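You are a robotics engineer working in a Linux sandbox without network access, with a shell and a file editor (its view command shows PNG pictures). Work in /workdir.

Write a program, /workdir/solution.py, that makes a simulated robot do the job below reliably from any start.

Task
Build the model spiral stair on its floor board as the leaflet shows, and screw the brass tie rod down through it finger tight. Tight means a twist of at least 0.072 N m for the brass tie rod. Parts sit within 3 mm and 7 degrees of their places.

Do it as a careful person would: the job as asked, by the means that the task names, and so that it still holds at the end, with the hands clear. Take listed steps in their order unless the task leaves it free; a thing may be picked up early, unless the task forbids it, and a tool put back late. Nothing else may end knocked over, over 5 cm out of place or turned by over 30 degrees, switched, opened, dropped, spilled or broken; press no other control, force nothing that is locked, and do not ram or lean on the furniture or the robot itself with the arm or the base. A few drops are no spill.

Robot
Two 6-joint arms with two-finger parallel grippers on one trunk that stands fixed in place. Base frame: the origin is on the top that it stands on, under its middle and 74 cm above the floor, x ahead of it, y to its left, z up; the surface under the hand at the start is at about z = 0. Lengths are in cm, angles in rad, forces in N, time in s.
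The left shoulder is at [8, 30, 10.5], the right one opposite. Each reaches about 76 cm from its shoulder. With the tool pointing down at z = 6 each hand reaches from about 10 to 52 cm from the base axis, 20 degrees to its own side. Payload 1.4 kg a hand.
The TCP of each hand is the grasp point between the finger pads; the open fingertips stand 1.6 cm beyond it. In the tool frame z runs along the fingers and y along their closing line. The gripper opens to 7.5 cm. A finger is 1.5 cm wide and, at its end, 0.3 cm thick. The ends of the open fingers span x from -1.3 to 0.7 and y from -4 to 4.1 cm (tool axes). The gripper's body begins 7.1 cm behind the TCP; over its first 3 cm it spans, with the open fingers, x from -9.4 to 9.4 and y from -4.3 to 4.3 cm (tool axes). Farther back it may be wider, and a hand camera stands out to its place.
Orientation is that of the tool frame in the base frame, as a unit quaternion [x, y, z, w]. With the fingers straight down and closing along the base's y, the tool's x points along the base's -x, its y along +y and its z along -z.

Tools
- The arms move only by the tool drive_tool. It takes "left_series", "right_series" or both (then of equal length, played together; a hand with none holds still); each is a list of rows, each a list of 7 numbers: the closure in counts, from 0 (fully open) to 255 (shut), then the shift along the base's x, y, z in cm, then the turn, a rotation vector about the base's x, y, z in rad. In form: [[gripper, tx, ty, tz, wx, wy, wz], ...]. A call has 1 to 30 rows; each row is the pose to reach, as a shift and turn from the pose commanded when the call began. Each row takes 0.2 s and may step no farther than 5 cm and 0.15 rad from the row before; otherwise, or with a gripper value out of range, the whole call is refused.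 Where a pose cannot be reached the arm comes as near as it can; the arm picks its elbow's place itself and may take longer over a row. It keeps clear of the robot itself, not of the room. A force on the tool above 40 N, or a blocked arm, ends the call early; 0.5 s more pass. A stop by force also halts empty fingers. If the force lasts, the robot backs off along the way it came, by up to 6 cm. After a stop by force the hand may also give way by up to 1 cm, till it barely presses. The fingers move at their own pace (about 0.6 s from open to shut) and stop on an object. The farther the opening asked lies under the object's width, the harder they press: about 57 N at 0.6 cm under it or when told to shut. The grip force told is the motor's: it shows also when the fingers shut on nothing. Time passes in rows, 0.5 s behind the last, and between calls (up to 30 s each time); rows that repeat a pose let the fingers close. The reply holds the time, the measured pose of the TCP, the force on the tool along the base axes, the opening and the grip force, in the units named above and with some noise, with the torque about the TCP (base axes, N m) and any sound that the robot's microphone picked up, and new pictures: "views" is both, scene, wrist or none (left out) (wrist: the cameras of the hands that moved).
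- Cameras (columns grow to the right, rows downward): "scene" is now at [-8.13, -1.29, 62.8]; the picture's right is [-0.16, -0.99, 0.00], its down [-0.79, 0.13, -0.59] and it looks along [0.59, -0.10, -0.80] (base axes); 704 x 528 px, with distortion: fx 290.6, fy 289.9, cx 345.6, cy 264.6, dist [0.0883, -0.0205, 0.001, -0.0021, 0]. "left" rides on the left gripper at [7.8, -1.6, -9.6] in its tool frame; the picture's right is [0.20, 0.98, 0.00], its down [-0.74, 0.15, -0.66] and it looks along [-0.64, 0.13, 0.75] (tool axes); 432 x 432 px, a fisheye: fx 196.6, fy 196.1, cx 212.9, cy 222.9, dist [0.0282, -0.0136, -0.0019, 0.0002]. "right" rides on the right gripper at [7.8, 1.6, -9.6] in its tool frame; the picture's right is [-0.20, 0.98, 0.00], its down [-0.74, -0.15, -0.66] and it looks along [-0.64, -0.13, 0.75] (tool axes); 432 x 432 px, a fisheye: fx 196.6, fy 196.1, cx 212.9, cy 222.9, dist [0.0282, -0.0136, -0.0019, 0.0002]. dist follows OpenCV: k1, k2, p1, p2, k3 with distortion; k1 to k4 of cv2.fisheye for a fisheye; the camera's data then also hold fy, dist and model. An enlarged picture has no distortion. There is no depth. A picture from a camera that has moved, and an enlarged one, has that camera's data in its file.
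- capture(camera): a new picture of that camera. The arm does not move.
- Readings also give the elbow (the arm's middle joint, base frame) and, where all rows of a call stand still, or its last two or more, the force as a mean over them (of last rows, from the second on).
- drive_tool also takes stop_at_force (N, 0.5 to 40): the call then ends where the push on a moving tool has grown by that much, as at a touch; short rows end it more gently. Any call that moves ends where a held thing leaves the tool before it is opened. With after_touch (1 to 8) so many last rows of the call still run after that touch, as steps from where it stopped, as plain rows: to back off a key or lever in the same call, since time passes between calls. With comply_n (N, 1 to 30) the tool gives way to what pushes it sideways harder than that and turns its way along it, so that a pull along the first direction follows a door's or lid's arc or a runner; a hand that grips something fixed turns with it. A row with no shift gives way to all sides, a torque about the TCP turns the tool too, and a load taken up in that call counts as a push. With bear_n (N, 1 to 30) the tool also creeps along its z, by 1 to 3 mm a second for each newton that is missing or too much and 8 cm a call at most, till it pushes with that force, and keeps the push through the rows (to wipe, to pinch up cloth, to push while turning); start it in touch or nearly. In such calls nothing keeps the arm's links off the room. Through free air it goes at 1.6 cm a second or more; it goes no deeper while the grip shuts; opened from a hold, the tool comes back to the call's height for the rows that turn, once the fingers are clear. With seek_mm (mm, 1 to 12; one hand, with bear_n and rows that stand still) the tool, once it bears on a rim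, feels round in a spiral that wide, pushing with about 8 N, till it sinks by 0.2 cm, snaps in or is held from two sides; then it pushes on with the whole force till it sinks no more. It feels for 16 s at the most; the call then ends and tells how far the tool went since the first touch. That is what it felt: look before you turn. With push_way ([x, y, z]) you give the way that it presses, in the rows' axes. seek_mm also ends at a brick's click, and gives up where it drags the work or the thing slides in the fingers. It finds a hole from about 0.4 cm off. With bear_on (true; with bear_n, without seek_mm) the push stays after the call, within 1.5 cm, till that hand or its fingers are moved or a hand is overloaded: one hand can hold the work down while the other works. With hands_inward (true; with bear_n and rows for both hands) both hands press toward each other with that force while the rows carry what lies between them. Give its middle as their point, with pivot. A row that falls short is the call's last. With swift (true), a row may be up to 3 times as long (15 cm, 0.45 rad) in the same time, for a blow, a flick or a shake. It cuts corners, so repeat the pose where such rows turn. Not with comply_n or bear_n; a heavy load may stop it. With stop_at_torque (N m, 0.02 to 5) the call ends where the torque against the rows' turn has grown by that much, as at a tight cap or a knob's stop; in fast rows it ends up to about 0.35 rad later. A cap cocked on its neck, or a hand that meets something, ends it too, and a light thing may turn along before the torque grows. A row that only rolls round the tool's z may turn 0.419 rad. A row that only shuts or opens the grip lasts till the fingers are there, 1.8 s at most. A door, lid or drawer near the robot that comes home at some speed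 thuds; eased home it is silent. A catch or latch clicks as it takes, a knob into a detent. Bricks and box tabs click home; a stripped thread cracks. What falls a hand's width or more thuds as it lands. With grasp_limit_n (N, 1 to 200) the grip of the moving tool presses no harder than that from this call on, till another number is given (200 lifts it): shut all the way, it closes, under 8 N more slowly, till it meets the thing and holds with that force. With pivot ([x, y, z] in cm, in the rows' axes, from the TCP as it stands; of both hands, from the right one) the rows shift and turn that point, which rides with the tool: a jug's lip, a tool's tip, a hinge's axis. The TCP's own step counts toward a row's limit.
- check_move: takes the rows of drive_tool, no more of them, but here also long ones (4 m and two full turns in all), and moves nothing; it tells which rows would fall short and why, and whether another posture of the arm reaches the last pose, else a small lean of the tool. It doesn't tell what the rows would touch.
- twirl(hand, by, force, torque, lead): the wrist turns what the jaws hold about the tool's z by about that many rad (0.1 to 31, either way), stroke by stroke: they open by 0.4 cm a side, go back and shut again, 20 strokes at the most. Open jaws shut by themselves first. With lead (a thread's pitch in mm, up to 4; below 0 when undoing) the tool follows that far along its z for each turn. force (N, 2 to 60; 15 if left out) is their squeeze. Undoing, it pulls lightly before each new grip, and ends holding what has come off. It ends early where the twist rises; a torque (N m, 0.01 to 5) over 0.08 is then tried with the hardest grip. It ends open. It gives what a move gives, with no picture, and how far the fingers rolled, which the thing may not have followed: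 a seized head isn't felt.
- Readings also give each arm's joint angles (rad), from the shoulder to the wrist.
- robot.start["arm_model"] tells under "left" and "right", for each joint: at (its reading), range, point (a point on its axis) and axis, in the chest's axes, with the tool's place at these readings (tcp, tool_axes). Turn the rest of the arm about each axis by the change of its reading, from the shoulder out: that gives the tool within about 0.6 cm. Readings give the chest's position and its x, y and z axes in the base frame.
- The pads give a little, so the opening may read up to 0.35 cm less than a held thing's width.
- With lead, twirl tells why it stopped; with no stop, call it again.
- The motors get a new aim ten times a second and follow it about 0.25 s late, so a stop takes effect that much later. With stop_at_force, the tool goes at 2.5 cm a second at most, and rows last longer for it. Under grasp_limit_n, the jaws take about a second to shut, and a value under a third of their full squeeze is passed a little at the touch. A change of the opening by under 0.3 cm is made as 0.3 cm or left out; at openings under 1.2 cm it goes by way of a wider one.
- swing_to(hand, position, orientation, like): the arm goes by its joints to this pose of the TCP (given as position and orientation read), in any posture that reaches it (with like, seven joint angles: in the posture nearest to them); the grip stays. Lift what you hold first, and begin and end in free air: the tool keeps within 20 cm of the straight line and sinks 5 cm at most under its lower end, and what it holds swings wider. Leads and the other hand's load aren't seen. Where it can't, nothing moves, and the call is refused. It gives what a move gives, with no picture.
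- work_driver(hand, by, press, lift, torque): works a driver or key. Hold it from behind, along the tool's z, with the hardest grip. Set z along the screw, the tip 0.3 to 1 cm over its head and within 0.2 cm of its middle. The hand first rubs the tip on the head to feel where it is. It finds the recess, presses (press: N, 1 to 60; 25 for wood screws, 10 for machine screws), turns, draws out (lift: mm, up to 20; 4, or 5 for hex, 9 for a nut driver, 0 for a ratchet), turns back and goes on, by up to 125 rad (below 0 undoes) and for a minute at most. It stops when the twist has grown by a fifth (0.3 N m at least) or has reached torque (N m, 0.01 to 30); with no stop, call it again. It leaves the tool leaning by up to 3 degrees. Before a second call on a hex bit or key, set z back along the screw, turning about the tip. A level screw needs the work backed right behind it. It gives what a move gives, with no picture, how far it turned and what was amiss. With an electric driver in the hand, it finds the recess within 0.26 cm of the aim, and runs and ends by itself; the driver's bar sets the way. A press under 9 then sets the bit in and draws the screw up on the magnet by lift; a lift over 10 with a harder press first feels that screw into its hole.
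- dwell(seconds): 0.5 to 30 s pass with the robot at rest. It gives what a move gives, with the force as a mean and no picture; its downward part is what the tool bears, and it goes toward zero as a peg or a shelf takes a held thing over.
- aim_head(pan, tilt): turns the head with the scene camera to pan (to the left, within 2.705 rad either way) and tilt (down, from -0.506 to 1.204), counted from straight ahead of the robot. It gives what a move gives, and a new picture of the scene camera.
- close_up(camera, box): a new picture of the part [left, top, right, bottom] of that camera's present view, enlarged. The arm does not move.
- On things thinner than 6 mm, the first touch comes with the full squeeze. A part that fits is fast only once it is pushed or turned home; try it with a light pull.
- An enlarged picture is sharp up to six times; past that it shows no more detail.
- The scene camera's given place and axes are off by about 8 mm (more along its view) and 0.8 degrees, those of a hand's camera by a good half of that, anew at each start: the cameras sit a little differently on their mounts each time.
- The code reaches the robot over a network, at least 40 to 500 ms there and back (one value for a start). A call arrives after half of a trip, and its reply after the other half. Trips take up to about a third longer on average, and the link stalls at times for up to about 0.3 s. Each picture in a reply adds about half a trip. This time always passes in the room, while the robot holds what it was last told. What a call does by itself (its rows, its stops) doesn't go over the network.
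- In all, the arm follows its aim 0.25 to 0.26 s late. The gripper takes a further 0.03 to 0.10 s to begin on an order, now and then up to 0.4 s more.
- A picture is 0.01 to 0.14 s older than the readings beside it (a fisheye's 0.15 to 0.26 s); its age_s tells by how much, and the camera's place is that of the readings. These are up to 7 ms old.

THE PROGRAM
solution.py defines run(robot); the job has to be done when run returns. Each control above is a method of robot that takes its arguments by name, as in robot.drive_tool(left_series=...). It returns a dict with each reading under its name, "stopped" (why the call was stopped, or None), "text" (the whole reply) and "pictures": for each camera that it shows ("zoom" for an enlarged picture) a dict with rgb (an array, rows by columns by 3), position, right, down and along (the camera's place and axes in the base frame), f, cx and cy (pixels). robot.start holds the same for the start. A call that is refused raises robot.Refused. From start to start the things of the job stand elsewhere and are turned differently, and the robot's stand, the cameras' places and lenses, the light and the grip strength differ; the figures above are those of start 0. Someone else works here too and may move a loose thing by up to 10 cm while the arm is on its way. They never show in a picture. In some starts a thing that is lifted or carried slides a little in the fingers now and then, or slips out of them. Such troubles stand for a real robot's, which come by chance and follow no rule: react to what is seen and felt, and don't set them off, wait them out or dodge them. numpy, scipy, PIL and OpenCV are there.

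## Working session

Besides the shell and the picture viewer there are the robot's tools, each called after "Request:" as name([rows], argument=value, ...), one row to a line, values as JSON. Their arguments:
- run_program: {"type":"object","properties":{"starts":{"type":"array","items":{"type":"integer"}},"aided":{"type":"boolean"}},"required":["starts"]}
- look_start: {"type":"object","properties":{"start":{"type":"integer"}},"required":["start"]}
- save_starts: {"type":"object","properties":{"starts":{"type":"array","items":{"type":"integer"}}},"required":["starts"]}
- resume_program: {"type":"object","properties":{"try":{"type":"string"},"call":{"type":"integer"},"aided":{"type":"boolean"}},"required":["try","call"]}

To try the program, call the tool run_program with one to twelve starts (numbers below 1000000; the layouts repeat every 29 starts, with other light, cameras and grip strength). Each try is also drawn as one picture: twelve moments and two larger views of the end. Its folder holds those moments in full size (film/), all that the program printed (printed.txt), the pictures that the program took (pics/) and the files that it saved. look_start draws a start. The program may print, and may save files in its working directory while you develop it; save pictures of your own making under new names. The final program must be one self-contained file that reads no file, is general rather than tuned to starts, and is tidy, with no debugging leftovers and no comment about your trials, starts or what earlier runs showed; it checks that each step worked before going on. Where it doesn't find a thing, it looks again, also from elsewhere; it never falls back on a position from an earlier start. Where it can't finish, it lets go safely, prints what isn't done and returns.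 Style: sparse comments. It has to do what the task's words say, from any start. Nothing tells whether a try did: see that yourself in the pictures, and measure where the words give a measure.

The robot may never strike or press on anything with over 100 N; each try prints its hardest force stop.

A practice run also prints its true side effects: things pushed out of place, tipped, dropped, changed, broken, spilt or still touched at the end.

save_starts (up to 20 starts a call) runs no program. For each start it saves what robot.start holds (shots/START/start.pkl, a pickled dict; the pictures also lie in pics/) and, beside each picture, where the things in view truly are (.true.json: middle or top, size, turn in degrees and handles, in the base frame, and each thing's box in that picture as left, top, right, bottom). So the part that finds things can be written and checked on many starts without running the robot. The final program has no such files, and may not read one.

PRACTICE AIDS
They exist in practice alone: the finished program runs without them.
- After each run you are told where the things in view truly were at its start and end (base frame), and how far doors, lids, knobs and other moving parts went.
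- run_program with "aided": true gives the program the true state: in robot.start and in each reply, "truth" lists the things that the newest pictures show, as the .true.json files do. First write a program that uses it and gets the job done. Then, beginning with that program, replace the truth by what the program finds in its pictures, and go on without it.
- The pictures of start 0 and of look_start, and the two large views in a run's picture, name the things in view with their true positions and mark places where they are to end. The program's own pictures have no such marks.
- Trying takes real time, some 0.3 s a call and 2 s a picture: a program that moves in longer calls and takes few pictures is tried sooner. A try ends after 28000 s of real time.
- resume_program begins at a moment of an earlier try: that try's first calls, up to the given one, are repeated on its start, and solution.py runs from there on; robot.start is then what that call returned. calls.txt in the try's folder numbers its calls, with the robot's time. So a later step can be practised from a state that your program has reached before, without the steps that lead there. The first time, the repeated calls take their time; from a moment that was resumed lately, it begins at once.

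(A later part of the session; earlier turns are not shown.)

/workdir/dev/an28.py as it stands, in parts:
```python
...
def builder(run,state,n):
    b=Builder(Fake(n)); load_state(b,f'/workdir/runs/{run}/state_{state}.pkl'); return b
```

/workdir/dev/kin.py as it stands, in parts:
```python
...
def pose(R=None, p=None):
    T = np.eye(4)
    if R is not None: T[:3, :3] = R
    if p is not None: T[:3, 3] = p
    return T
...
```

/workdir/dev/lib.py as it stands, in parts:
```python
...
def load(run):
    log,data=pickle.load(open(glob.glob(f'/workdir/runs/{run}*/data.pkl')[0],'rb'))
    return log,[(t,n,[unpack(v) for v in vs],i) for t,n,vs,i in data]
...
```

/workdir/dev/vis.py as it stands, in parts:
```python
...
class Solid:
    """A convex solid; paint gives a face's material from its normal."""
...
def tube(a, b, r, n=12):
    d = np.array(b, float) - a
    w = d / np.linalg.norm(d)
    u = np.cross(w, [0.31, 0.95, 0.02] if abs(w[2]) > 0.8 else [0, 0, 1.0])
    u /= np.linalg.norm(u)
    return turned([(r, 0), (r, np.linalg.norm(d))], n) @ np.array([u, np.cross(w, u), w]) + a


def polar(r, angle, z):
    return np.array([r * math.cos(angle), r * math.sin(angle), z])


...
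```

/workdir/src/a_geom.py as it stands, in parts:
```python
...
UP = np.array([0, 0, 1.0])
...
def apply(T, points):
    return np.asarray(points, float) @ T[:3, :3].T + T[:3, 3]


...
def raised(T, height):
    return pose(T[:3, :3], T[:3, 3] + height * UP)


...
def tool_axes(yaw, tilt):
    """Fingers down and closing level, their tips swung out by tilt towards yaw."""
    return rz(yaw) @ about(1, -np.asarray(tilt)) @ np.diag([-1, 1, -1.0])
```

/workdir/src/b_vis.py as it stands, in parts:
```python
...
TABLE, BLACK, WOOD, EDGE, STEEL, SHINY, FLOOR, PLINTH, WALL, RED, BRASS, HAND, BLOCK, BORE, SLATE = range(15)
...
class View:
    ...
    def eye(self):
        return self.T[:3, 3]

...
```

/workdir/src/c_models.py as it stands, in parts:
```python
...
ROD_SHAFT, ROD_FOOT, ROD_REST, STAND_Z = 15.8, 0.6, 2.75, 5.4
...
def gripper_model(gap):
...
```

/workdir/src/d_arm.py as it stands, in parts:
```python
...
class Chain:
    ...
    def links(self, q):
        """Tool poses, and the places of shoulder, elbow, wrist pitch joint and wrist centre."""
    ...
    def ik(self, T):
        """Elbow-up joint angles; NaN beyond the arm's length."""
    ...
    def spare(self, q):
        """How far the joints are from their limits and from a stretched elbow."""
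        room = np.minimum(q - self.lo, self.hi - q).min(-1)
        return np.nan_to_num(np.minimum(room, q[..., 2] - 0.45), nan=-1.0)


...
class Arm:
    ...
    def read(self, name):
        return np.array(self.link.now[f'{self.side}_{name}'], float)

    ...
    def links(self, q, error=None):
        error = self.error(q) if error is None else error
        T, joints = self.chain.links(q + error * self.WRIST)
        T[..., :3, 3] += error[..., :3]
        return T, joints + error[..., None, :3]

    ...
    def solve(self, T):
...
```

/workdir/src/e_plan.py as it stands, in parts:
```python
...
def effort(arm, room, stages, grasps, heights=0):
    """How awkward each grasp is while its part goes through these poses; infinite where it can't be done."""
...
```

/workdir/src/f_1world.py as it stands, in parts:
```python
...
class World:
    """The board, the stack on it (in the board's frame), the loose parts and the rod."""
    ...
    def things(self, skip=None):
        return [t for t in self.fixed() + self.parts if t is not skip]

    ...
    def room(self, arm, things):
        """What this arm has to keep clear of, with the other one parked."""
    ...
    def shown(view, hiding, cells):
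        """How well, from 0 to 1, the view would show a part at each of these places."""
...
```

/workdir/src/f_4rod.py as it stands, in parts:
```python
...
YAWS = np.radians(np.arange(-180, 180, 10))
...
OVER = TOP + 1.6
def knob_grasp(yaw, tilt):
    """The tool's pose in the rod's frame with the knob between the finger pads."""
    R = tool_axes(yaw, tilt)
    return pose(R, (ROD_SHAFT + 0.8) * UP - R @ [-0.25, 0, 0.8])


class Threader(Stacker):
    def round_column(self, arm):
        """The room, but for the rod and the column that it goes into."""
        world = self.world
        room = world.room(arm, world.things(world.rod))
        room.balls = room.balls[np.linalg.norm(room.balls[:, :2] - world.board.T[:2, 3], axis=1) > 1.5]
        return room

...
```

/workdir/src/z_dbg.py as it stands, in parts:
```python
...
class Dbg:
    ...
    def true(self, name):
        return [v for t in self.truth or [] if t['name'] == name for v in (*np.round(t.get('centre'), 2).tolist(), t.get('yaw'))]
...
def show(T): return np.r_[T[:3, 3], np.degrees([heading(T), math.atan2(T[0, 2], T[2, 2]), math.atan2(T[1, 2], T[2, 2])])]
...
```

```bash
cd /workdir && cat src/b_vis.py src/z_dbg.py && cat dev/an28.py dev/lib.py && ls dev runs | head -150
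```

```text
# ---------------------------------------------------------------- solids

TABLE, BLACK, WOOD, EDGE, STEEL, SHINY, FLOOR, PLINTH, WALL, RED, BRASS, HAND, BLOCK, BORE, SLATE = range(15)
COLOURS = np.array([[170, 170, 170], [38, 36, 36], [160, 105, 45], [130, 78, 28], [135, 135, 138], [0, 0, 0],
                    [170, 105, 42], [70, 38, 15], [110, 105, 105], [135, 45, 50], [135, 100, 25], [42, 42, 42],
                    [165, 135, 85], [15, 15, 15], [60, 60, 64]], float)


class Solid:
    """A convex solid; paint gives a face's material from its normal."""

    def __init__(self, points, paint, outline=True):
        self.points = np.array(points, float)
        self.outline = outline
        hull = ConvexHull(self.points)
        planes, face = [], []
        for e in hull.equations:
            same = [i for i, p in enumerate(planes) if np.abs(p - e).max() < 1e-6]
            if not same:
                planes.append(e)
            face.append(same[0] if same else len(planes) - 1)
        planes = np.array(planes)
        self.normals, self.offsets = planes[:, :3], -planes[:, 3]
        self.material = np.array([paint(n) if callable(paint) else paint for n in self.normals])
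        edges = []
        for s, (tri, near) in enumerate(zip(hull.simplices, hull.neighbors)):
            for k in range(3):
                if face[s] < face[near[k]]:
                    edges.append([tri[k - 1], tri[k - 2], face[s], face[near[k]]])
        self.edges = np.array(edges)
        self.sharp = (self.normals[self.edges[:, 2]] * self.normals[self.edges[:, 3]]).sum(1) < 0.82
        self.centre = (self.points.min(0) + self.points.max(0)) / 2
        self.radius = np.linalg.norm(self.points - self.centre, axis=1).max()


def ring(r, z, n=40, turn=0.0):
    a = turn + np.arange(n) * 2 * np.pi / n
    r = r / math.sqrt(math.cos(np.pi / n)) if n > 4 else r * math.sqrt(2)
    return np.c_[r * np.cos(a), r * np.sin(a), np.full(n, z)]


def turned(profile, n=40, turn=0.0):
    return np.vstack([ring(r, z, n, turn) for r, z in profile])


def block(x, y, z):
    return np.array([[a, b, c] for a in x for b in y for c in z], float)


def tube(a, b, r, n=12):
    d = np.array(b, float) - a
    w = d / np.linalg.norm(d)
    u = np.cross(w, [0.31, 0.95, 0.02] if abs(w[2]) > 0.8 else [0, 0, 1.0])
    u /= np.linalg.norm(u)
    return turned([(r, 0), (r, np.linalg.norm(d))], n) @ np.array([u, np.cross(w, u), w]) + a


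def polar(r, angle, z):
    return np.array([r * math.cos(angle), r * math.sin(angle), z])


def cast(bodies, eye, rays):
    """First hit of unit rays: distance, material, and an id of the face."""
    n = len(rays)
    depth, material, ident = np.full(n, np.inf), np.zeros(n, int), np.full(n, -1)
    for b, (solids, T) in enumerate(bodies):
        o, v = T[:3, :3].T @ (eye - T[:3, 3]), rays @ T[:3, :3]
        c = np.array([s.centre for s in solids]) - o
        near = (c * c).sum(1) - (v @ c.T) ** 2 < np.array([s.radius for s in solids]) ** 2
        for k in np.flatnonzero(near.any(0)):
            s, i = solids[k], np.flatnonzero(near[:, k])
            slope = v[i] @ s.normals.T
            slope[np.abs(slope) < 1e-12] = 1e-12
            t = (s.offsets - s.normals @ o) / slope
            enter = np.where(slope < 0, t, -np.inf)
            face, first = enter.argmax(1), enter.max(1)
            hit = (first < np.where(slope > 0, t, np.inf).min(1)) & (first > 0) & (first < depth[i])
            i, face = i[hit], face[hit]
            depth[i], material[i], ident[i] = first[hit], s.material[face], (b * 1000 + k) * 1000 + face
    return depth, material, ident


# ---------------------------------------------------------------- pictures

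def table_colour(rgb):
    """The commonest bright and greyish colour of a picture."""
    c = np.asarray(rgb, float)[::3, ::3, :3].reshape(-1, 3)
    c = c[(np.ptp(c, axis=1) < 0.25 * c.max(1)) & (c.max(1) > 70)]
    return np.median(c[c.sum(1) >= np.percentile(c.sum(1), 40)], axis=0)


class View:
    """A picture, balanced to the table's colour, with its camera."""

    def __init__(self, picture, white):
        p = picture
        self.rgb = (np.asarray(p['rgb'])[:, :, :3] * (COLOURS[TABLE] / white)).astype(np.float32)
        self.h, self.w = self.rgb.shape[:2]
        self.T = pose(ortho(np.array([p['right'], p['down'], p['along']], float).T), p['position'])
        self.f, self.c = np.array([p['f'], p.get('fy') or p['f']]), np.array([p['cx'], p['cy']])
        self.fisheye = p.get('model') == 'fisheye'
        self.k = np.array(p['dist'], float) if p.get('dist') is not None else np.zeros(5)

    @property
    def eye(self):
        return self.T[:3, 3]

    def moved(self, T):
        view = copy.copy(self)
        view.T = T @ self.T
        return view

    def project(self, X):
        c = (np.asarray(X, float) - self.eye) @ self.T[:3, :3]
        k = self.k
        if self.fisheye:
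            r = np.hypot(c[..., 0], c[..., 1]) + 1e-9
            a = np.arctan2(r, c[..., 2])
            s = np.minimum(a * a, 2.5)
            m = c[..., :2] * (a * (1 + s * (k[0] + s * (k[1] + s * (k[2] + s * k[3])))) / r)[..., None]
        else:
            m = c[..., :2] / np.maximum(c[..., 2:], 1e-3)
            x, y = m[..., 0], m[..., 1]
            s = np.minimum(x * x + y * y, 3.0)
            m = m * (1 + s * (k[0] + s * (k[1] + s * k[4])))[..., None] + np.stack(
                [2 * k[2] * x * y + k[3] * (s + 2 * x * x), k[2] * (s + 2 * y * y) + 2 * k[3] * x * y], -1)
        return m * self.f + self.c

    def rays(self, uv):
        m = ((np.asarray(uv, float) - self.c) / self.f).reshape(-1, 1, 2)
        if self.fisheye:
            m = cv2.fisheye.undistortPoints(m, np.eye(3), self.k)
        elif self.k.any():
            m = cv2.undistortPoints(m, np.eye(3), self.k)
        return unit(np.c_[m.reshape(-1, 2), np.ones(len(m))]) @ self.T[:3, :3].T

    def inside(self, uv, margin=2.0):
        ok = (uv >= margin).all(-1) & (uv[..., 0] < self.w - 1 - margin) & (uv[..., 1] < self.h - 1 - margin)
        if self.fisheye:
            ok &= np.linalg.norm(uv - self.c, axis=-1) < 0.505 * self.w - margin
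        return ok

    def sample(self, uv, image=None):
        uv = np.asarray(uv, np.float32)
        flat = uv.reshape(-1, 2)
        pad = np.zeros((-len(flat) % 512, 2), np.float32)
        image = self.rgb if image is None else image
        out = cv2.remap(image, np.vstack([flat, pad]).reshape(-1, 512, 2), None, cv2.INTER_LINEAR,
                        borderMode=cv2.BORDER_REPLICATE)
        return out.reshape(-1, *image.shape[2:])[:len(flat)].reshape(*uv.shape[:-1], *image.shape[2:])


# ---------------------------------------------------------------- fitting a model's edges to pictures

def contour(solids, T, view, others, spacing):
    """Points on the model's edges that should show, with the colour step expected across each."""
    eye = T[:3, :3].T @ (view.eye - T[:3, 3])
    ends, info = [], []
    for k, s in enumerate(solids):
        if s.outline:
            front = s.normals @ eye > s.offsets
            a, b = front[s.edges[:, 2]], front[s.edges[:, 3]]
            e = np.flatnonzero((a != b) | (a & b & s.sharp))
            ends.append(s.points[s.edges[e, :2]])
            info.append(np.c_[np.full(len(e), k), s.edges[e], (a & b)[e]])
    ends, info = np.vstack(ends), np.vstack(info)
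    world = ends @ T[:3, :3].T + T[:3, 3]
    span = np.linalg.norm(unit(world[:, 0] - view.eye) - unit(world[:, 1] - view.eye), axis=1) * view.f[0]
    count = np.diff(np.floor(np.r_[0, np.cumsum(span)] / spacing)).astype(int)
    e = np.repeat(np.arange(len(ends)), count)
    share = ((np.arange(len(e)) - np.repeat(np.cumsum(count) - count, count) + 0.5) / count[e])[:, None]
    X = world[e, 0] * (1 - share) + world[e, 1] * share
    keep = view.inside(view.project(X))
    e, share, X = e[keep], share[keep], X[keep]
    if len(e) == 0:
        return None
    along = unit(world[e, 1] - world[e, 0])
    ray, far = unit(X - view.eye), np.linalg.norm(X - view.eye, axis=1)
    side = unit(np.cross(along, ray) + 1e-12)
    uv = view.project(X)
    tangent = unit(view.project(X + 0.01 * along) - uv + 1e-12)
    normal = np.c_[-tangent[:, 1], tangent[:, 0]]
    gain = ((view.project(X + 0.01 * side) - uv) * normal).sum(1) * 100
    normal *= np.where(gain < 0, -1, 1)[:, None]
    crease = info[e, 5] == 1
    off = side * np.where(crease, 2.5 / (np.abs(gain) + 1e-6), np.minimum(1.5 / (np.abs(gain) + 1e-6), 0.12))[:, None]
    depth, material, ident = (a.reshape(3, -1) for a in cast(
        [(solids, T)] + list(others), view.eye, np.vstack([ray, unit(X - off - view.eye), unit(X + off - view.eye)])))
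    faces = np.sort(info[e, :1] * 1000 + info[e, 3:5], axis=1)
    step = COLOURS[material[2]] - COLOURS[material[1]]
    step[(material[1:] == SHINY).any(0)] = np.nan
    own = (ident[1:] >= 0) & (ident[1:] < 1000000)
    keep = (depth[0] > far - 0.04) & ~(np.linalg.norm(step, axis=1) < 48) & own.any(0)
    keep &= (own | (depth[1:] > far - 0.15)).all(0)
    keep &= ~crease | (np.sort(ident[1:].T, axis=1) == faces).all(1)
    if not keep.any():
        return None
    return dict(local=((X - T[:3, 3]) @ T[:3, :3])[keep], normal=normal[keep], step=step[keep],
                solid=info[e, 0][keep], ends=info[e, 1:3][keep], share=share[keep], material=material[1:, keep].T)


def find_edges(view, uv, normal, step, reach):
    """Offsets along the normals to the best matching colour steps, and their strengths."""
    stride = max(1.0, reach / 14)
    n = int(np.ceil(reach / stride)) + 2
    s = np.arange(-n, n + 1) * stride
    tangent = np.c_[normal[:, 1], -normal[:, 0]]
    line = uv[:, None] + s[:, None] * normal[:, None]
    image = view.rgb if stride < 1.5 else cv2.GaussianBlur(view.rgb, (0, 0), 0.45 * stride)
    profile = sum(view.sample(line + t * stride * tangent[:, None], image) for t in (-1.2, 0, 1.2)) / 3
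    grad = profile[:, 2:] - profile[:, :-2]
    size = np.linalg.norm(grad, axis=2) + 1e-6
    score = np.where(np.isnan(step[:, :1]), 0.6 * size, (grad * unit(step)[:, None]).sum(2))
    score = np.where(view.inside(line[:, 1:-1], 1), np.maximum(score, 0) ** 2 / size, 0)
    mid = score[:, 1:-1]
    peak = (mid >= score[:, :-2]) & (mid > score[:, 2:])
    i = (np.minimum(mid, 60) ** 0.7 * mid ** 0.3 * peak * np.exp(-0.7 * (s[2:-2] / reach) ** 2)).argmax(1) + 1
    rows = np.arange(len(uv))
    a, b, c = score[rows, i - 1], score[rows, i], score[rows, i + 1]
    offset = s[i + 1] + stride * np.clip(0.5 * (a - c) / np.minimum(a - 2 * b + c, -1e-6), -0.5, 0.5)
    return offset, np.where(peak[rows, i - 1], b, 0)


def fit(solids, T, views, others=(), reach=0.4, prior=None, sigma=(1, 1, 1, 0.15, 0.15, 0.15)):
    """Pose of a model in the views, searched from reach cm down; also the share and number of agreeing edge points."""
    prior = T if prior is None else prior
    stiff = np.diag(1 / np.square(sigma))
    middle = apply(T, np.mean([s.centre for s in solids], axis=0))
    density = [view.f[0] / max(np.linalg.norm(middle - view.eye), 8.0) for view in views]
    finest = 2.2 / max(density)
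    for span in np.geomspace(max(reach, finest), finest, 2 + max(0, int(math.log(reach / finest) / 0.6))):
        found = []
        for view, per_cm in zip(views, density):
            c = contour(solids, T, view, others, np.clip(per_cm / 10, 2, 5))
            if c:
                pixels = np.clip(span * per_cm, 2.2, 36)
                uv = view.project(apply(T, c['local']))
                offset, strength = find_edges(view, uv, c['normal'], c['step'], pixels)
                sure = ~np.isnan(c['step'][:, 0])
                weight = np.clip((strength - 5) / 20, 0, 1) * np.where(sure, 1, 0.5 * (span < 0.1))
                lit = view.sample(uv + np.array([-3, 3])[:, None, None] * c['normal']).sum(2).max(0) > 200
                found.append((view, c['local'], c['normal'], uv + offset[:, None] * c['normal'], weight, sure, lit,
                              np.geomspace(pixels * 0.7, max(0.6, pixels * 0.15), 5), max(1.2, 0.025 * per_cm)))
        if sum(f[5].sum() for f in found) < 8:
            return T, 0.0, 0
        for k in range(5):
            H, g = stiff.copy(), stiff @ between(T, prior)
            agree = against = 0
            for view, local, normal, target, weight, sure, lit, scales, close in found:
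                lever = local @ T[:3, :3].T
                uv = view.project(lever + T[:3, 3] + np.vstack([np.zeros(3), np.eye(3) * 1e-3])[:, None])
                G = ((uv[1:] - uv[0]) * normal).sum(2).T * 1e3
                J = np.c_[G, np.cross(lever, G)]
                r = ((target - uv[0]) * normal).sum(1)
                w = weight / (1 + (r / scales[k]) ** 2) ** 2 / (4 * scales[k] ** 2)
                H += (J.T * w) @ J
                g += J.T @ (w * r)
                met = (np.abs(r) < close) & (weight > 0.1)
                agree += int((sure & met).sum())
                against += (sure & ~met) @ np.where(lit, 1, 0.3)
            T = nudge(T, np.linalg.solve(H, g))
    return T, agree / (agree + against), agree
import pickle, time, os
np.set_printoptions(precision=2, suppress=True, linewidth=220)
class Dbg:
    def __init__(self):
        self.log = []; self.n = 0; self.k = 0; self.t = 0; self.level = 2; self.data = []; self.truth = None; self.quiet = False; self.out = None; self.setbacks = []; self.patience = 99
    def call(self, name, args, reply):
        self.n += 1; self.t = reply.get('t', self.t)
        if reply.get('truth'): self.truth = reply['truth']
        self.log.append((name, args, {k: v for k, v in reply.items() if k not in ('pictures', 'truth')}))
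        if reply.get('stopped'): self.say('STOPPED', reply['stopped'])
        txt = reply.get('text', '')
        for line in txt.split('\n'):
            if any(w in line.lower() for w in ('sound', 'heard', 'thud', 'click', 'crack', 'short', 'slip', 'slid')) and name != 'check_move': self.say('TEXT', line[:200])
    def say(self, *a, level=1):
        if level <= self.level:
            if self.out is None: self.out = open('log.txt', 'w', buffering=1)
            print(f'[{self.n} {self.t:.0f}s]', *[round(float(x), 3) if isinstance(x, (float, np.floating)) else x for x in a], file=self.out)
    def draw(self, tag, views, bodies, hidden=()):
        if self.quiet: return
        ims = []
        for view in views:
            k = 1.5 if view.w < 500 else 1
            im = cv2.resize(np.clip(np.ascontiguousarray(view.rgb[:, :, ::-1]) * 1.15, 0, 255).astype(np.uint8), None, fx=k, fy=k, interpolation=cv2.INTER_CUBIC)
            for i, (S, T) in enumerate(bodies):
                c = contour(S, T, view, [b for j, b in enumerate(bodies) if j != i] + list(hidden), 5.0)
                if not c: continue
                uv = view.project(apply(T, c['local']))
                off, st = find_edges(view, uv, c['normal'], c['step'], 3)
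                for u, o, s in zip(uv, off, st):
                    cv2.circle(im, tuple(np.round(((u + 0.5) * k - 0.5) * 16).astype(int)), 16, (0, 255, 0) if abs(o) < 1.3 and s > 7 else (255, 0, 255), -1, cv2.LINE_AA, 4)
            ims.append(im)
        H = max(i.shape[0] for i in ims)
        cv2.imwrite(f'd{self.n:04d}_{tag}.jpg', np.hstack([np.pad(i, ((0, H - i.shape[0]), (0, 0), (0, 0))) for i in ims]), [cv2.IMWRITE_JPEG_QUALITY, 88])
    def keep(self, tag, views, **info):
        vs = []
        for v in views:
            v = copy.copy(v); v.rgb = cv2.imencode('.png', np.clip(v.rgb, 0, 255).round().astype(np.uint8))[1]; vs.append(v.__dict__)
        self.data.append((tag, self.n, vs, info))
    def anchor(self, arm, q, true):
        import sys
        self.data.append(('anchor', self.n, [], dict(side=arm.side, q=q, true=true, by=sys._getframe(2).f_code.co_name, miss=between(arm.links(q)[0], true))))
    def true(self, name):
        return [v for t in self.truth or [] if t['name'] == name for v in (*np.round(t.get('centre'), 2).tolist(), t.get('yaw'))]
    def where(self):
        import traceback, sys
        return ' < '.join(f'{f.name}:{f.lineno}' for f in traceback.extract_tb(sys.exc_info()[2])[::-1])
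    def check(self, b):
        if not b.world.held: save_state(b, f'{self.n:04d}')
    def setback(self, b, trouble):
        self.setbacks.append(trouble[:50]); save_state(b, f'{self.n:04d}')
        if len(self.setbacks) >= self.patience: raise KeyboardInterrupt
    def save(self):
        pickle.dump((self.log, self.data), open('data.pkl', 'wb'))
DBG = Dbg()
def show(T): return np.r_[T[:3, 3], np.degrees([heading(T), math.atan2(T[0, 2], T[2, 2]), math.atan2(T[1, 2], T[2, 2])])]
U = np.array([10, 10, 10, 57.3, 57.3, 57.3])
class Resumed:
    def __init__(self, robot, start):
        self.r = robot
        first = pickle.load(open(f'/workdir/shots/{start}/start.pkl', 'rb'))
        self.start = {**first, **robot.start, 'pictures': first['pictures']}
    def __getattr__(self, name): return getattr(self.r, name)
def save_state(b, tag):
    w = b.world
    th = lambda t: t and (t.kind.name, t.T)
    arms = [{k: ({**v.__dict__, 'rgb': None} if k == 'camera' and v else v) for k, v in a.__dict__.items() if k not in ('link', 'chain')} for a in b.arms]
    pickle.dump(dict(arms=arms, things={k: th(getattr(w, k)) for k in ('board', 'rod', 'stand', 'leaflet')}, parts=[th(p) for p in w.parts], held=w.held and (w.held.arm.side, th(w.held.thing), w.held.L), whole=w.whole and {**w.whole.__dict__, 'rgb': None}, rest={k: getattr(w, k) for k in ('stack', 'back', 'unseen', 'scene_fix')}), open(f'state_{tag}.pkl', 'wb'))
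    DBG.say('STATE', tag, level=2)
def load_state(b, path):
    d = pickle.load(open(path, 'rb')); w = b.world
    kinds = {k.name: k for k in (TREAD, LANDING, BOARD, ROD, STAND, LEAFLET)}
    for a, s in zip(b.arms, d['arms']):
        a.__dict__.update(s); v = View.__new__(View); v.__dict__.update(s['camera']); a.camera = v
    for k, t in d['things'].items(): setattr(w, k, t and Thing(kinds[t[0]], t[1]))
    w.parts = [Thing(kinds[t[0]], t[1]) for t in d['parts']]
    w.__dict__.update(d['rest'])
    if d.get('held'):
        side, t, L = d['held']; w.held = Hold(b.arms[side == 'right'], Thing(kinds[t[0]], t[1]), L)
    if d.get('whole'):
        w.whole = View.__new__(View); w.whole.__dict__.update(d['whole'])
def guarded(robot, action, b=None):
    t0 = time.time()
    b = b or Builder(robot)
    try:
        action(b)
    except BaseException as e:
        import traceback
        DBG.say(traceback.format_exc()); print('ERR', repr(e))
    finally:
        DBG.save()
        print('real', round(time.time() - t0), 'cpu', round(time.process_time()), 'stack', len(b.world.stack), 'tight', b.world.tight, DBG.setbacks)
exec(open('/workdir/dev/lib.py').read())
class Fake:
    Refused=RuntimeError
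    def __init__(s,n): s.start=pickle.load(open(f'/workdir/shots/{n}/start.pkl','rb'))
def builder(run,state,n):
    b=Builder(Fake(n)); load_state(b,f'/workdir/runs/{run}/state_{state}.pkl'); return b
import glob,os
for f in ['a_geom.py','b_vis.py','c_models.py','c_search.py','d_arm.py']+sorted(os.path.basename(x) for x in glob.glob('/workdir/src/[ef]_*.py'))+['z_dbg.py']: exec(compile(open('/workdir/src/'+f).read(),f,'exec'))
def unpack(d):
    v=View.__new__(View); v.__dict__.update(d); v.rgb=cv2.imdecode(d['rgb'],1).astype(np.float32); return v
def load(run):
    log,data=pickle.load(open(glob.glob(f'/workdir/runs/{run}*/data.pkl')[0],'rb'))
    return log,[(t,n,[unpack(v) for v in vs],i) for t,n,vs,i in data]
def show(T): return np.r_[T[:3, 3], np.degrees([heading(T), math.atan2(T[0, 2], T[2, 2]), math.atan2(T[1, 2], T[2, 2])])]
U=np.array([10,10,10,57.3,57.3,57.3])
os.makedirs('/tmp/w',exist_ok=True); os.chdir('/tmp/w')
import json
from PIL import Image
def rawpic(path):
    p=json.load(open(path+'.json')); p=p.get('camera',p) if isinstance(p.get('camera'),dict) else p
    p['rgb']=np.array(Image.open(path+'.png').convert('RGB')); return p
def pic(run,name,cam='scene'):
    d=glob.glob(f'/workdir/runs/{run}')[0]+'/pics/'
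    return View(rawpic(d+name),table_colour(rawpic(d+'000_'+cam)['rgb']))
def truth(s): return json.load(open(f'/workdir/shots/{s}/pics/000_scene.true.json'))['things']
import sys; DBG.out=sys.stdout
dev:
F1.pkl
P1.pkl
P2.pkl
an1.py
an10.py
an11.py
an12.py
an13.py
an14.py
an15.py
an16.py
an17.py
an18.py
an19.py
an2.py
an20.py
an21.py
an22.py
an23.py
an24.py
an25.py
an26.py
an27.py
an28.py
an29.py
an3.py
an30.py
an31.py
an32.py
an33.py
an34.py
an4.py
an5.py
an6.py
an7.py
an8.py
an9.py
ba.py
base0.py
base1.py
cal2.py
calib.py
dbg.py
ed.py
exp1.py
exp2.py
exp3.py
final.py
head.py
kin.py
lib.py
mod0.py
mod1.py
mont.py
stalls.py
t.py
undef.py
vis.py

runs:
001_start0
003_start0
004_start0
005_start0
006_start0
007_start0
008_start0
008_start1
008_start10
008_start11
008_start2
008_start3
008_start4
008_start5
008_start6
008_start7
008_start8
008_start9
009_start0
010_start0
011_start0
012_start0
013_start0
014_start0
015_start0
016_start0
017_start0
018_start0
019_start1
019_start3
020_start1
020_start2
020_start4
020_start5
021_start10
021_start11
021_start5
021_start6
021_start7
021_start8
021_start9
022_start11
023_start11
023_start29
023_start30
023_start31
023_start32
023_start33
023_start34
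023_start35
023_start36
023_start39
023_start8
023_start9
024_start9
025_start9
026_start9
027_start9
028_start9
029_start29
029_start30
029_start34
029_start35
029_start37
029_start38
029_start40
029_start61
029_start62
029_start68
029_start8
029_start9
030_start37
030_start8
031_start29
031_start37
031_start40
032_start12
032_start13
032_start14
032_start15
032_start16
032_start17
032_start18
032_start37
032_start66
```

```bash
cd /workdir && cat dev/mont.py && python3 - <<'E'
import json,pickle
for s in range(19):
    t=json.load(open(f'shots/{s}/pics/000_scene.true.json'))['things']
    st=pickle.load(open(f'shots/{s}/start.pkl','rb'))
    print(s, 'pan',st.get('head pan, tilt'), [(x['name'][:14].replace('stair ',''),*[round(v) for v in x.get('centre',x.get('top',[0,0,0]))[:2]]) for x in t if 'tread' not in x['name']], 'treads y',[round(x['centre'][1]) for x in t if 'tread' in x['name']], 'x',[round(x['centre'][0]) for x in t if 'tread' in x['name']])
E
python3 dev/mont.py /tmp/w/m.png 3 600 shots/12/pics/000_scene.png shots/15/pics/000_scene.png shots/16/pics/000_scene.png shots/18/pics/000_scene.png shots/13/pics/000_scene.png shots/14/pics/000_scene.png
```

```text
import sys, cv2, numpy as np
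out, cols, size = sys.argv[1], int(sys.argv[2]), int(sys.argv[3])
ims=[]
for f in sys.argv[4:]:
    im=cv2.imread(f); s=size/max(im.shape[:2])
    im=cv2.resize(im,None,fx=s,fy=s,interpolation=cv2.INTER_AREA if s<1 else cv2.INTER_CUBIC)
    cv2.putText(im,f.split('/')[-1][:-4],(3,14),0,0.45,(0,255,255),1)
    ims.append(im)
H=max(i.shape[0] for i in ims); W=max(i.shape[1] for i in ims)
ims=[np.pad(i,((0,H-i.shape[0]),(0,W-i.shape[1]),(0,0))) for i in ims]
while len(ims)%cols: ims.append(np.zeros_like(ims[0]))
cv2.imwrite(out,np.vstack([np.hstack(ims[i:i+cols]) for i in range(0,len(ims),cols)]))
0 pan [-0.162, 0.935] [('floor bo', 32, -8), ('landing', 47, -2), ('brass tie rod', 25, 19), ('fire log pack', 35, 35), ('brick panel pa', 24, 35), ('brown card box', 32, 46), ('brown card box', 24, 45)] treads y [15, -25, 9, 9, 18, -30, -9, -27, 24] x [44, 16, 34, 24, 17, 43, 17, 27, 33]
1 pan [0.356, 1.063] [('floor bo', 34, 4), ('landing', 40, -12), ('brass tie rod', 25, 39), ('red doll t-shi', 36, -38), ('leaflet', 62, 14), ('fire log pack', 35, 55), ('brick panel pa', 24, 55), ('brown card box', 32, 66)] treads y [17, 34, 28, 22, 4, 25, -10, 46] x [16, 44, 20, 42, 18, 33, 16, 22]
2 pan [0.003, 1.037] [('floor bo', 32, -8), ('landing', 41, 14), ('brass tie rod', 25, 19), ('fire log pack', 35, 35), ('brick panel pa', 24, 35), ('brown card box', 32, 46), ('brown card box', 24, 45)] treads y [12, -13, 26, -23, 9, -12, 26, 2, -8] x [13, 10, 34, 31, 26, 18, 26, 47, 47]
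3 pan [-0.244, 1.119] [('floor bo', 35, -8), ('landing', 49, -28), ('brass tie rod', 25, 19), ('fire log pack', 35, 35), ('brick panel pa', 24, 35), ('brown card box', 32, 46), ('brown card box', 24, 45)] treads y [-4, 1, 15, -16, -28, -38, -22, 6, 10] x [8, 18, 16, 11, 31, 36, 39, 48, 40]
4 pan [0.251, 1.051] [('floor bo', 32, 12), ('landing', 50, -6), ('brass tie rod', 25, 39), ('red doll t-shi', 36, -38), ('leaflet', 62, 14), ('fire log pack', 35, 55), ('brick panel pa', 24, 55)] treads y [28, -3, 12, -4, 14, -16, 6, 5, 30] x [45, 17, 5, 32, 15, 40, 48, 19, 30]
5 pan [-0.159, 1.079] [('floor bo', 28, -10), ('landing', 50, -30), ('brass tie rod', 25, 19), ('fire log pack', 35, 35), ('brick panel pa', 24, 35), ('brown card box', 32, 46), ('brown card box', 24, 45)] treads y [-15, -32, 12, -24, 9, 3, 7, -33, 13] x [44, 23, 17, 24, 25, 43, 37, 35, 8]
6 pan [0.236, 0.988] [('floor bo', 32, 15), ('landing', 43, -12), ('brass tie rod', 25, 39), ('red doll t-shi', 36, -38), ('leaflet', 63, 15), ('fire log pack', 35, 55), ('brick panel pa', 24, 55)] treads y [42, -4, 14, -12, 12, 24, 32, 0, 34] x [18, 14, 13, 23, 47, 17, 45, 28, 33]
7 pan [-0.134, 1.084] [('floor bo', 31, -12), ('landing', 45, -28), ('brass tie rod', 20, 19), ('fire log pack', 30, 35), ('brown card box', 28, 46), ('brick panel pa', 20, 35), ('leaflet', 56, 48)] treads y [-22, -38, 13, -12, 21, -28, -2, 9, 5] x [14, 22, 4, 8, 38, 26, 14, 31, 22]
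8 pan [-0.239, 1.141] [('floor bo', 31, -8), ('landing', 26, -31), ('brass tie rod', 25, 19), ('fire log pack', 35, 35), ('brick panel pa', 24, 35), ('brown card box', 32, 46), ('brown card box', 24, 45)] treads y [22, -26, 2, 9, -10, -26, 20, -24, 8] x [16, 16, 47, 38, 46, 36, 42, 44, 21]
9 pan [-0.178, 1.091] [('floor bo', 31, -9), ('landing', 49, -28), ('brass tie rod', 25, 19), ('fire log pack', 35, 35), ('brick panel pa', 24, 35), ('brown card box', 32, 46), ('brown card box', 24, 45)] treads y [9, -29, -16, -17, 16, -34, 6, -25, 16] x [26, 20, 16, 46, 15, 32, 45, 33, 42]
10 pan [0.538, 0.92] [('floor bo', 21, 12), ('landing', 46, -3), ('brass tie rod', 25, 39), ('red doll t-shi', 36, -38), ('leaflet', 62, 16), ('fire log pack', 35, 55), ('brick panel pa', 24, 55)] treads y [29, -2, 18, 9, 40, -11, 28, -13, 48] x [22, 21, 38, 43, 41, 36, 46, 27, 15]
11 pan [-0.291, 0.862] [('floor bo', 32, -8), ('landing', 48, -18), ('brass tie rod', 25, 19), ('fire log pack', 35, 35), ('brick panel pa', 24, 35), ('brown card box', 32, 46), ('brown card box', 24, 45)] treads y [21, -15, 8, -25, 9, -38, 9, -26, -4] x [43, 18, 31, 34, 42, 32, 21, 17, 16]
12 pan [0.705, 0.911] [('floor bo', 39, 24), ('landing', 43, 8), ('brass tie rod', 25, 49), ('red doll t-shi', 36, -28), ('leaflet', 62, 20), ('folded red dol', 35, -63), ('folded red dol', 34, -63)] treads y [57, 14, 56, 30, 43, 3, 40, -1, 49] x [39, 14, 29, 21, 36, 31, 45, 16, 11]
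13 pan [0.037, 0.918] [('floor bo', 28, -9), ('landing', 44, -17), ('brass tie rod', 25, 19), ('fire log pack', 35, 35), ('brick panel pa', 24, 35), ('brown card box', 32, 46), ('brown card box', 24, 45)] treads y [-3, 5, -6, -26, 8, -36, 24, -27, 16] x [10, 17, 47, 27, 37, 28, 38, 38, 12]
14 pan [-0.005, 1.063] [('floor bo', 33, -6), ('landing', 48, -26), ('brass tie rod', 25, 19), ('fire log pack', 35, 35), ('brick panel pa', 24, 35), ('brown card box', 32, 46), ('brown card box', 24, 45)] treads y [27, -30, 12, 0, -20, -22, 16, -22, 16] x [31, 30, 26, 11, 16, 38, 35, 29, 7]
15 pan [0.445, 1.037] [('floor bo', 30, 14), ('landing', 50, -6), ('brass tie rod', 25, 39), ('red doll t-shi', 36, -38), ('leaflet', 62, 14), ('fire log pack', 35, 55), ('brick panel pa', 24, 55), ('brown card box', 32, 66)] treads y [28, 0, 29, 10, 17, -6, -17, 30] x [44, 11, 34, 44, 5, 33, 32, 25]
16 pan [0.649, 0.99] [('floor bo', 31, 33), ('landing', 23, 6), ('brass tie rod', 25, 59), ('red doll t-shi', 36, -18), ('leaflet', 62, 34), ('folded red dol', 34, -53), ('folded red dol', 35, -53)] treads y [23, 4, 52, 13, 51, 15, 50, 27, 49] x [15, 35, 10, 33, 21, 12, 27, 45, 42]
17 pan [-0.243, 0.949] [('floor bo', 32, -8), ('landing', 36, -39), ('brass tie rod', 25, 19), ('fire log pack', 35, 35), ('brick panel pa', 24, 35), ('brown card box', 32, 46), ('brown card box', 24, 45)] treads y [16, -21, -6, -18, 12, -1, 15, -23, 26] x [14, 47, 47, 17, 32, 8, 43, 38, 41]
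18 pan [0.426, 1.042] [('floor bo', 30, 17), ('landing', 38, -4), ('brass tie rod', 25, 49), ('red doll t-shi', 36, -28), ('leaflet', 63, 32), ('folded red dol', 35, -63), ('folded red dol', 34, -63)] treads y [42, -2, 58, 8, 42, 21, 34, 18, 36] x [10, 27, 44, 12, 36, 14, 34, 46, 25]
```

View /tmp/w/m.png

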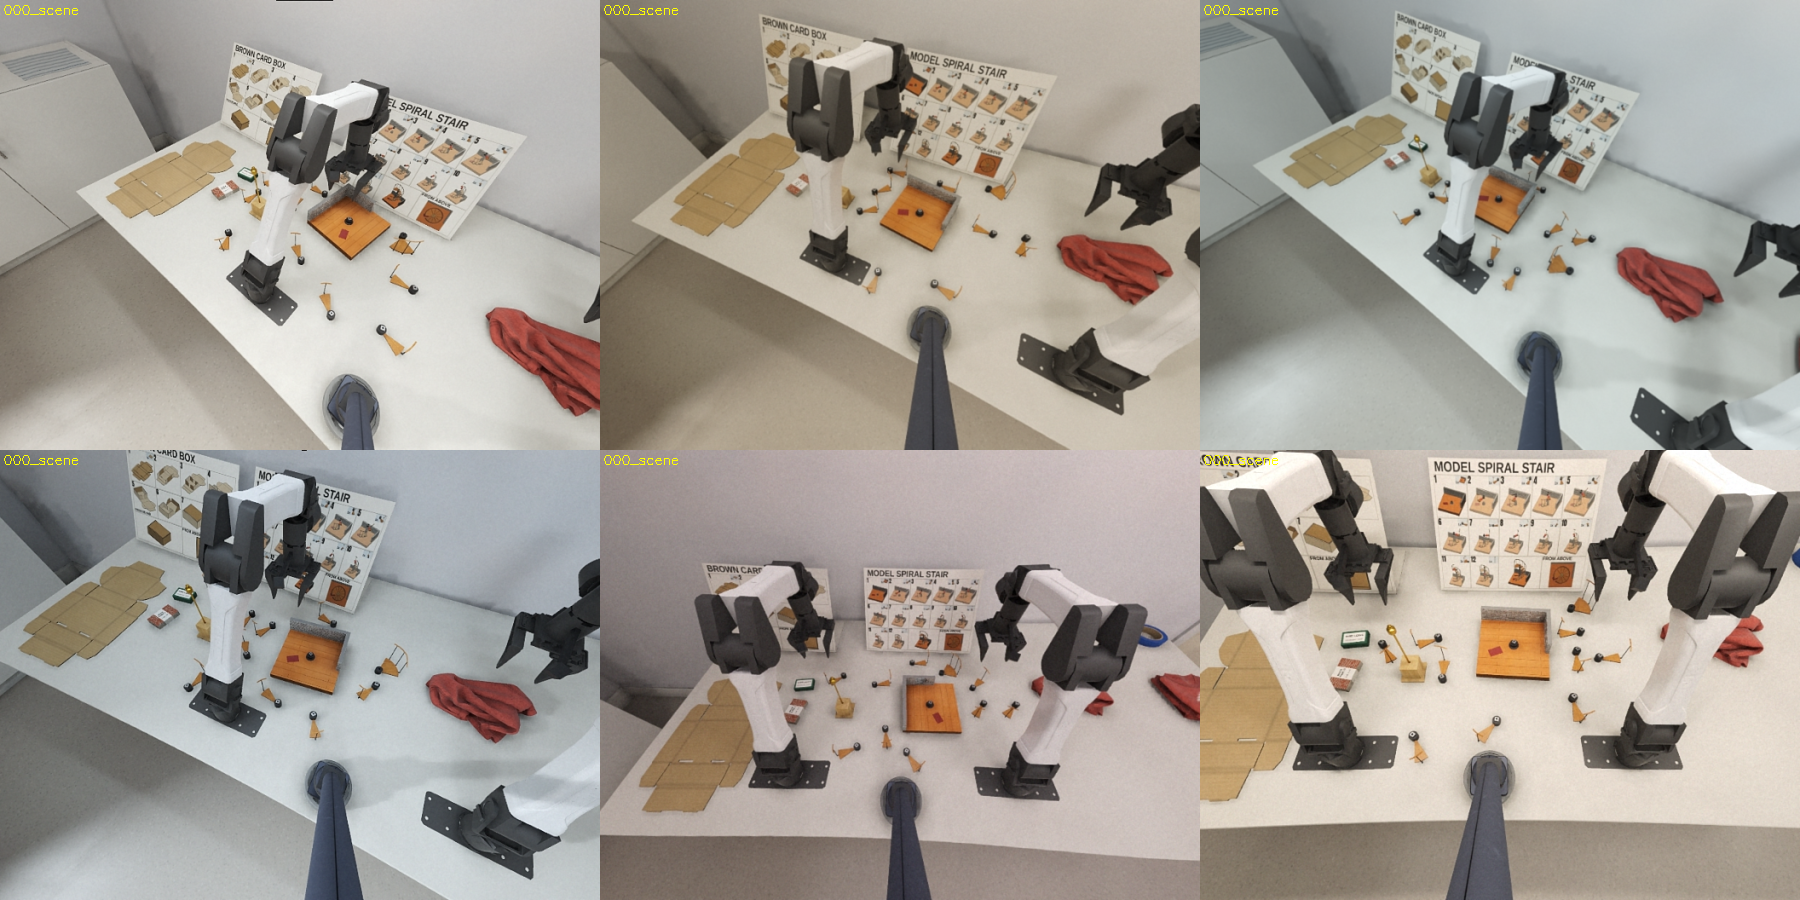

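```bash
cd /workdir && for d in runs/0[123]*; do if [ -f $d/log.txt ]; then n=$(grep -c "left the tool" $d/log.txt); s=$(grep -c SEATED $d/log.txt); [ "$s" -gt 0 -o "$n" -gt 0 ] && echo -n "$(basename $d):$s/$n "; fi; done; echo; grep -H "SETBACK" runs/02[1-9]*/log.txt runs/03*/log.txt | grep -i "left the\|fingers" | cut -c1-220
cat > dev/an35.py <<'E'
exec(open('/workdir/dev/an28.py').read())
b=builder('032_start12','0398',12); w=b.world
print(w.whole.eye, [a.chain.base for a in b.arms])
for s in (0,12,16): 
    p=pickle.load(open(f'/workdir/shots/{s}/start.pkl','rb')); print(p['pictures']['scene']['position'],p['head pan, tilt'])
arm=b.arms[0]
def bodies(q):
    T,joints=arm.chain.links(q)
    line=np.vstack([arm.chain.base,joints,apply(T,[[-4.4,0,-9]])])
    return [([Solid(tube(a,c,4.2),HAND) for a,c in zip(line,line[1:])],np.eye(4)),(gripper_model(3.3),T)]
xs=np.arange(52,2,-3); ys=np.arange(74,-4,-2)
cells=np.array([[x,y,0.5] for x in xs for y in ys])
post={'parked':(0.95,29,25,0.45),'in':(-0.4,45,32,0.45),'in2':(-0.9,29,25,0.45),'in3':(-0.7,40,26,0.45),'out':(1.3,29,25,.45)}
for k,(sw,r,z,t) in post.items():
    q=arm.chain.ik(pose(tool_axes(sw,t),arm.chain.base+polar(r,sw,z)))
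    sh=World.shown(w.whole,bodies(q),cells).reshape(len(xs),-1)
    print(k,q,arm.chain.spare(q),arm.chain.links(q)[1].round(0).tolist())
    for x,row in zip(xs,sh): print('%3d'%x,''.join('#' if v<0.3 else '+' if v<0.9 else '.' for v in row))
print('   ',''.join(str(abs(y)//10) if y%10==0 else ' ' for y in ys))
E
python3 dev/an35.py
```

```text
018_start0:0/2 019_start1:6/0 019_start3:10/2 020_start1:9/0 020_start2:10/0 020_start4:10/2 020_start5:3/3 021_start10:10/0 021_start11:8/0 021_start5:10/0 021_start6:10/0 021_start7:10/0 021_start8:6/0 021_start9:10/0 023_start11:10/0 023_start29:10/0 023_start30:4/2 023_start31:10/0 023_start32:10/0 023_start33:10/0 023_start34:10/0 023_start35:9/0 023_start36:10/0 023_start39:10/0 023_start8:8/0 023_start9:10/0 029_start29:10/0 029_start30:10/0 029_start34:10/0 029_start35:10/0 029_start37:8/0 029_start38:10/0 029_start40:10/0 029_start61:10/0 029_start62:10/0 029_start68:10/2 029_start8:10/0 029_start9:10/0 032_start12:10/0 032_start13:10/0 032_start14:10/0 032_start15:5/0 032_start16:8/2 032_start17:10/0 032_start18:10/0 032_start37:10/0 032_start66:10/0 
runs/023_start30/log.txt:[132 188s] SETBACK stopped in row 5 (left hand): the held thing left the tool; the commanded pose is now the measured one send:782 < follow:812 < line:834 < pick:1604 < step:1773 < advance:2164 <
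runs/029_start68/log.txt:[259 332s] SETBACK stopped in row 8 (right hand): the held thing left the tool; the commanded pose is now the measured one send:809 < follow:842 < line:864 < pick:1648 < step:1820 < advance:2218 
runs/032_start16/log.txt:[52 58s] SETBACK stopped in row 4 (left hand): the held thing left the tool; the commanded pose is now the measured one send:809 < follow:842 < line:864 < place:1813 < advance:2262 < proceed:2281
[-8.48  0.   62.5 ] [array([ 5.99, 29.98,  0.  ]), array([  5.99, -30.02,   0.  ])]
[-8.13 -1.29 62.8 ] [-0.162, 0.935]
[-9.81  5.26 62.99] [0.705, 0.911]
[-9.94  4.6  62.38] [0.649, 0.99]
parked [-0.95 -0.07  1.4   1.36  1.57  0.  ] 0.17217727686026407 [[7.0, 32.0, 10.0], [6.0, 30.0, 37.0], [19.0, 48.0, 49.0], [21.0, 51.0, 42.0]]
 52 .......................................
 49 .......................................
 46 .......................................
 43 +......................................
 40 #++....................................
 37 ###++..................................
 34 ######+................................
 31 ########++.............................
 28 ##########++...........................
 25 #############+.........................
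 22 ###############++......................
 19 #################++....................
 16 ####################+..................
 13 ######################+................
 10 ######++################+..............
  7 #######....++############+.............
  4 ########........+#######++.............Traceback (most recent call last):
  File "/workdir/dev/an35.py", line 16, in <module>
    sh=World.shown(w.whole,bodies(q),cells).reshape(len(xs),-1)
                           ~~~~~~^^^
  File "/workdir/dev/an35.py", line 10, in bodies
    return [([Solid(tube(a,c,4.2),HAND) for a,c in zip(line,line[1:])],np.eye(4)),(gripper_model(3.3),T)]
              ~~~~~^^^^^^^^^^^^^^^^^^^^
  File "b_vis.py", line 15, in __init__
    q=arm.chain.ik(pose(tool_axes(sw,t),arm.chain.base+polar(r,sw,z)))
               ^^^^^^^^^^^^^^^^^^^^^^^
  File "scipy/spatial/_qhull.pyx", line 2492, in scipy.spatial._qhull.ConvexHull.__init__
  File "scipy/spatial/_qhull.pyx", line 284, in scipy.spatial._qhull._Qhull.__init__
ValueError: Points cannot contain NaN
```

```bash
cd /workdir && sed -i "s/^post=.*/post={'in':(-0.4,40,25,0.6),'in2':(-0.9,29,25,0.45),'in3':(-0.8,42,26,0.7),'out':(1.4,40,25,.6)}/" dev/an35.py && python3 dev/an35.py | tail -n +5
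```

```text
in [0.4  0.2  1.16 1.18 1.57 0.  ] 0.3555768345775079 [[8.0, 29.0, 10.0], [13.0, 27.0, 36.0], [34.0, 18.0, 47.0], [38.0, 17.0, 41.0]]
 52 ############+..........................
 49 ############+..........................
 46 #############..........................
 43 #############..........................
 40 #############+.........................
 37 ###############........................
 34 ################.......................
 31 ..###############......................
 28 #...##############+....................
 25 ##....#############+...................
 22 ###.....############+..................
 19 ###+.....############+.................
 16 ####+......###########+................
 13 #####+.......###########...............
 10 ######.........##########..............
  7 #######..........########+.............
  4 ########...........######+.............
in2 [ 0.9  -0.07  1.4   1.36  1.57  0.  ] 0.17217727686026363 [[7.0, 28.0, 10.0], [6.0, 30.0, 37.0], [20.0, 12.0, 49.0], [22.0, 10.0, 42.0]]
 52 ##############+..........##########+...
 49 #############+............#########....
 46 #############+.............+######+....
 43 ############+................#####+....
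 40 ############+...................+......
 37 ###########+...........................
 34 ###########+...........................
 31 ###########............................
 28 ###########++..........................
 25 ##############++.......................
 22 #################+.....................
 19 ###################++..................
 16 ######################+................
 13 ########################...............
 10 ######.++################..............
  7 #######.....++###########+.............
  4 ########.........++######+.............
in3 [0.8  0.19 1.17 1.07 1.57 0.  ] 0.4623779029776154 [[7.0, 29.0, 10.0], [11.0, 25.0, 36.0], [27.0, 9.0, 47.0], [30.0, 5.0, 42.0]]
 52 ##################+....................
 49 ##################+....................
 46 #################+.....................
 43 #################+.....................
 40 +###############+......................
 37 .+##############+......................
 34 .+##############+......................
 31 ..+###############.....................
 28 #...###############....................
 25 ##....##############...................
 22 ###.....#############..................
 19 ###+.....+############.................
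 16 ####+......############................
 13 #####+.......###########...............
 10 ######.........##########..............
  7 #######..........########+.............
  4 ########...........######+.............
out [-1.4   0.2   1.16  1.18  1.57 -0.  ] 0.3555768345775079 [[6.0, 32.0, 10.0], [7.0, 37.0, 36.0], [11.0, 60.0, 47.0], [12.0, 64.0, 41.0]]
 52 .......................................
 49 .......................................
 46 .......................................
 43 .......................................
 40 .......................................
 37 .......................................
 34 #+.....................................
 31 ####+..................................
 28 #######+...............................
 25 ##########+............................
 22 #############+.........................
 19 ################+......................
 16 ###################+...................
 13 ######################+................
 10 ########################+..............
  7 #######.++###############+.............
  4 ########.....++##########+.............
      7    6    5    4    3    2    1    0 
```

```bash
cd /workdir && cat > dev/an36.py <<'E'
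exec(open('/workdir/dev/an28.py').read())
b=builder('032_start12','0398',12); w=b.world
print(show(w.board.T), w.rod and show(w.rod.T), len(w.stack), w.back, w.leaflet and show(w.leaflet.T), [len(a.barred) for a in b.arms])
foot=pose(None,w.rod.T[:3,3])
def row(c): return ''.join('#' if np.isinf(v) else str(min(9,int(v))) for v in c)
print(' '*22,''.join('|' if round(np.degrees(y))%90==0 else ' ' for y in YAWS))
for arm in b.arms[:1]:
  for tilt in (0.7,0.9,1.0,1.1,1.2,1.35):
    grasps=np.array([knob_grasp(y,tilt) for y in YAWS]); room=w.room(arm,w.things(w.rod))
    print(arm.side,tilt,'take    ',row(effort(arm,room,[raised(foot,h) for h in (0,3,7)],grasps)), row(effort(arm,room,[foot],grasps@pose(None,-5*UP))))
    r2=b.round_column(arm)
    for h in np.linspace(OVER,ROD_REST+0.3,5):
        q=arm.solve(pose(None,w.board.T[:3,3]+h*UP)@grasps)
        print('      h %5.1f         '%h,row(effort(arm,r2,[pose(None,w.board.T[:3,3]+h*UP)],grasps)),' spare',''.join('#' if s<0.07 else '.' for s in arm.chain.spare(q)))
E
python3 dev/an36.py; grep -E "SETBACK|rod plan|rod in its" runs/032_start12/log.txt | cut -c1-200 | tail
```

```text
[37.92 24.64  0.   81.22  0.    0.  ] [ 24.5   49.23   0.6  -89.96   0.     0.  ] 10 51.669142954610365 [52.17 20.75  0.   -1.    0.    0.  ] [0, 0]
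                       |        |        |        |        
left 0.7 take     ##################1111111111######## #################311111111114#######
      h  19.7          ####################################  spare ####################################
      h  15.5          ###############22122################  spare ###############.....################
      h  11.4          #############211111112##############  spare #############.........##############
      h   7.2          ############11111111111#############  spare ############...........#############
      h   3.0          #################64#################  spare ###########.............############
left 0.9 take     #################211111111112####### ##################1111111111########
      h  19.7          ##############2111112###############  spare ##############.......###############
      h  15.5          #############111111112##############  spare #############.........##############
      h  11.4          ############11111111112#############  spare ############...........#############
      h   7.2          ###########2111111111112############  spare ###########.............############
      h   3.0          ####################################  spare ###########.............############
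left 1.0 take     #################211111111112####### ##################1111111111########
      h  19.7          #############211111113##############  spare #############.........##############
      h  15.5          ############3111111111##############  spare ############..........##############
      h  11.4          ############11111111111#############  spare ############...........#############
      h   7.2          ###########2111111111112############  spare ###########.............############
      h   3.0          ####################################  spare ###########.............############
left 1.1 take     #################211111111112####### ##################1111111111########
      h  19.7          #############111111111##############  spare #############.........##############
      h  15.5          ############11111111112#############  spare ############...........#############
      h  11.4          ############11111111111#############  spare ############...........#############
      h   7.2          ###########2111111111112############  spare ###########.............############
      h   3.0          ####################################  spare ###########.............############
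left 1.2 take     #################211111111113####### ##################2111111112########
      h  19.7          ############21111111113#############  spare ############...........#############
      h  15.5          ############11111111111#############  spare ############...........#############
      h  11.4          ############11111111111#############  spare ############...........#############
      h   7.2          ###########2222222222222############  spare ###########.............############
      h   3.0          ####################################  spare ###########.............############
left 1.35 take     ##################1111111111######## ###################11232112#########
      h  19.7          ############11111111111#############  spare ############...........#############
      h  15.5          ############11111111111#############  spare ############...........#############
      h  11.4          ###########311111111111#############  spare ###########............#############
      h   7.2          ###########3333333433444############  spare ###########.............############
      h   3.0          ####################################  spare ###########.............############
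[17 22s]    detect rod in its stand 0.698 [ 24.5   49.23   0.15 -89.96  -0.23   0.32] 0.707 147
[17 22s] rod in its stand [ 24.5   49.23   0.15 -89.96  -0.23   0.32] 1.406
[398 647s] rod plan inf left tilt 0.9 yaw 10.0
[398 647s] SETBACK the tie rod is out of reach plan_rod:1903 < take_rod:1914 < advance:2254 < proceed:2281 < work:2301
[406 660s] SETBACK the stair is not to be seen as it should stand survey:1537 < work:2300
[411 665s] SETBACK the stair is not to be seen as it should stand survey:1537 < work:2300
[416 670s] SETBACK the stair is not to be seen as it should stand survey:1537 < work:2300
[421 676s] SETBACK the stair is not to be seen as it should stand survey:1537 < work:2300
[426 681s] SETBACK the stair is not to be seen as it should stand survey:1537 < work:2300
```

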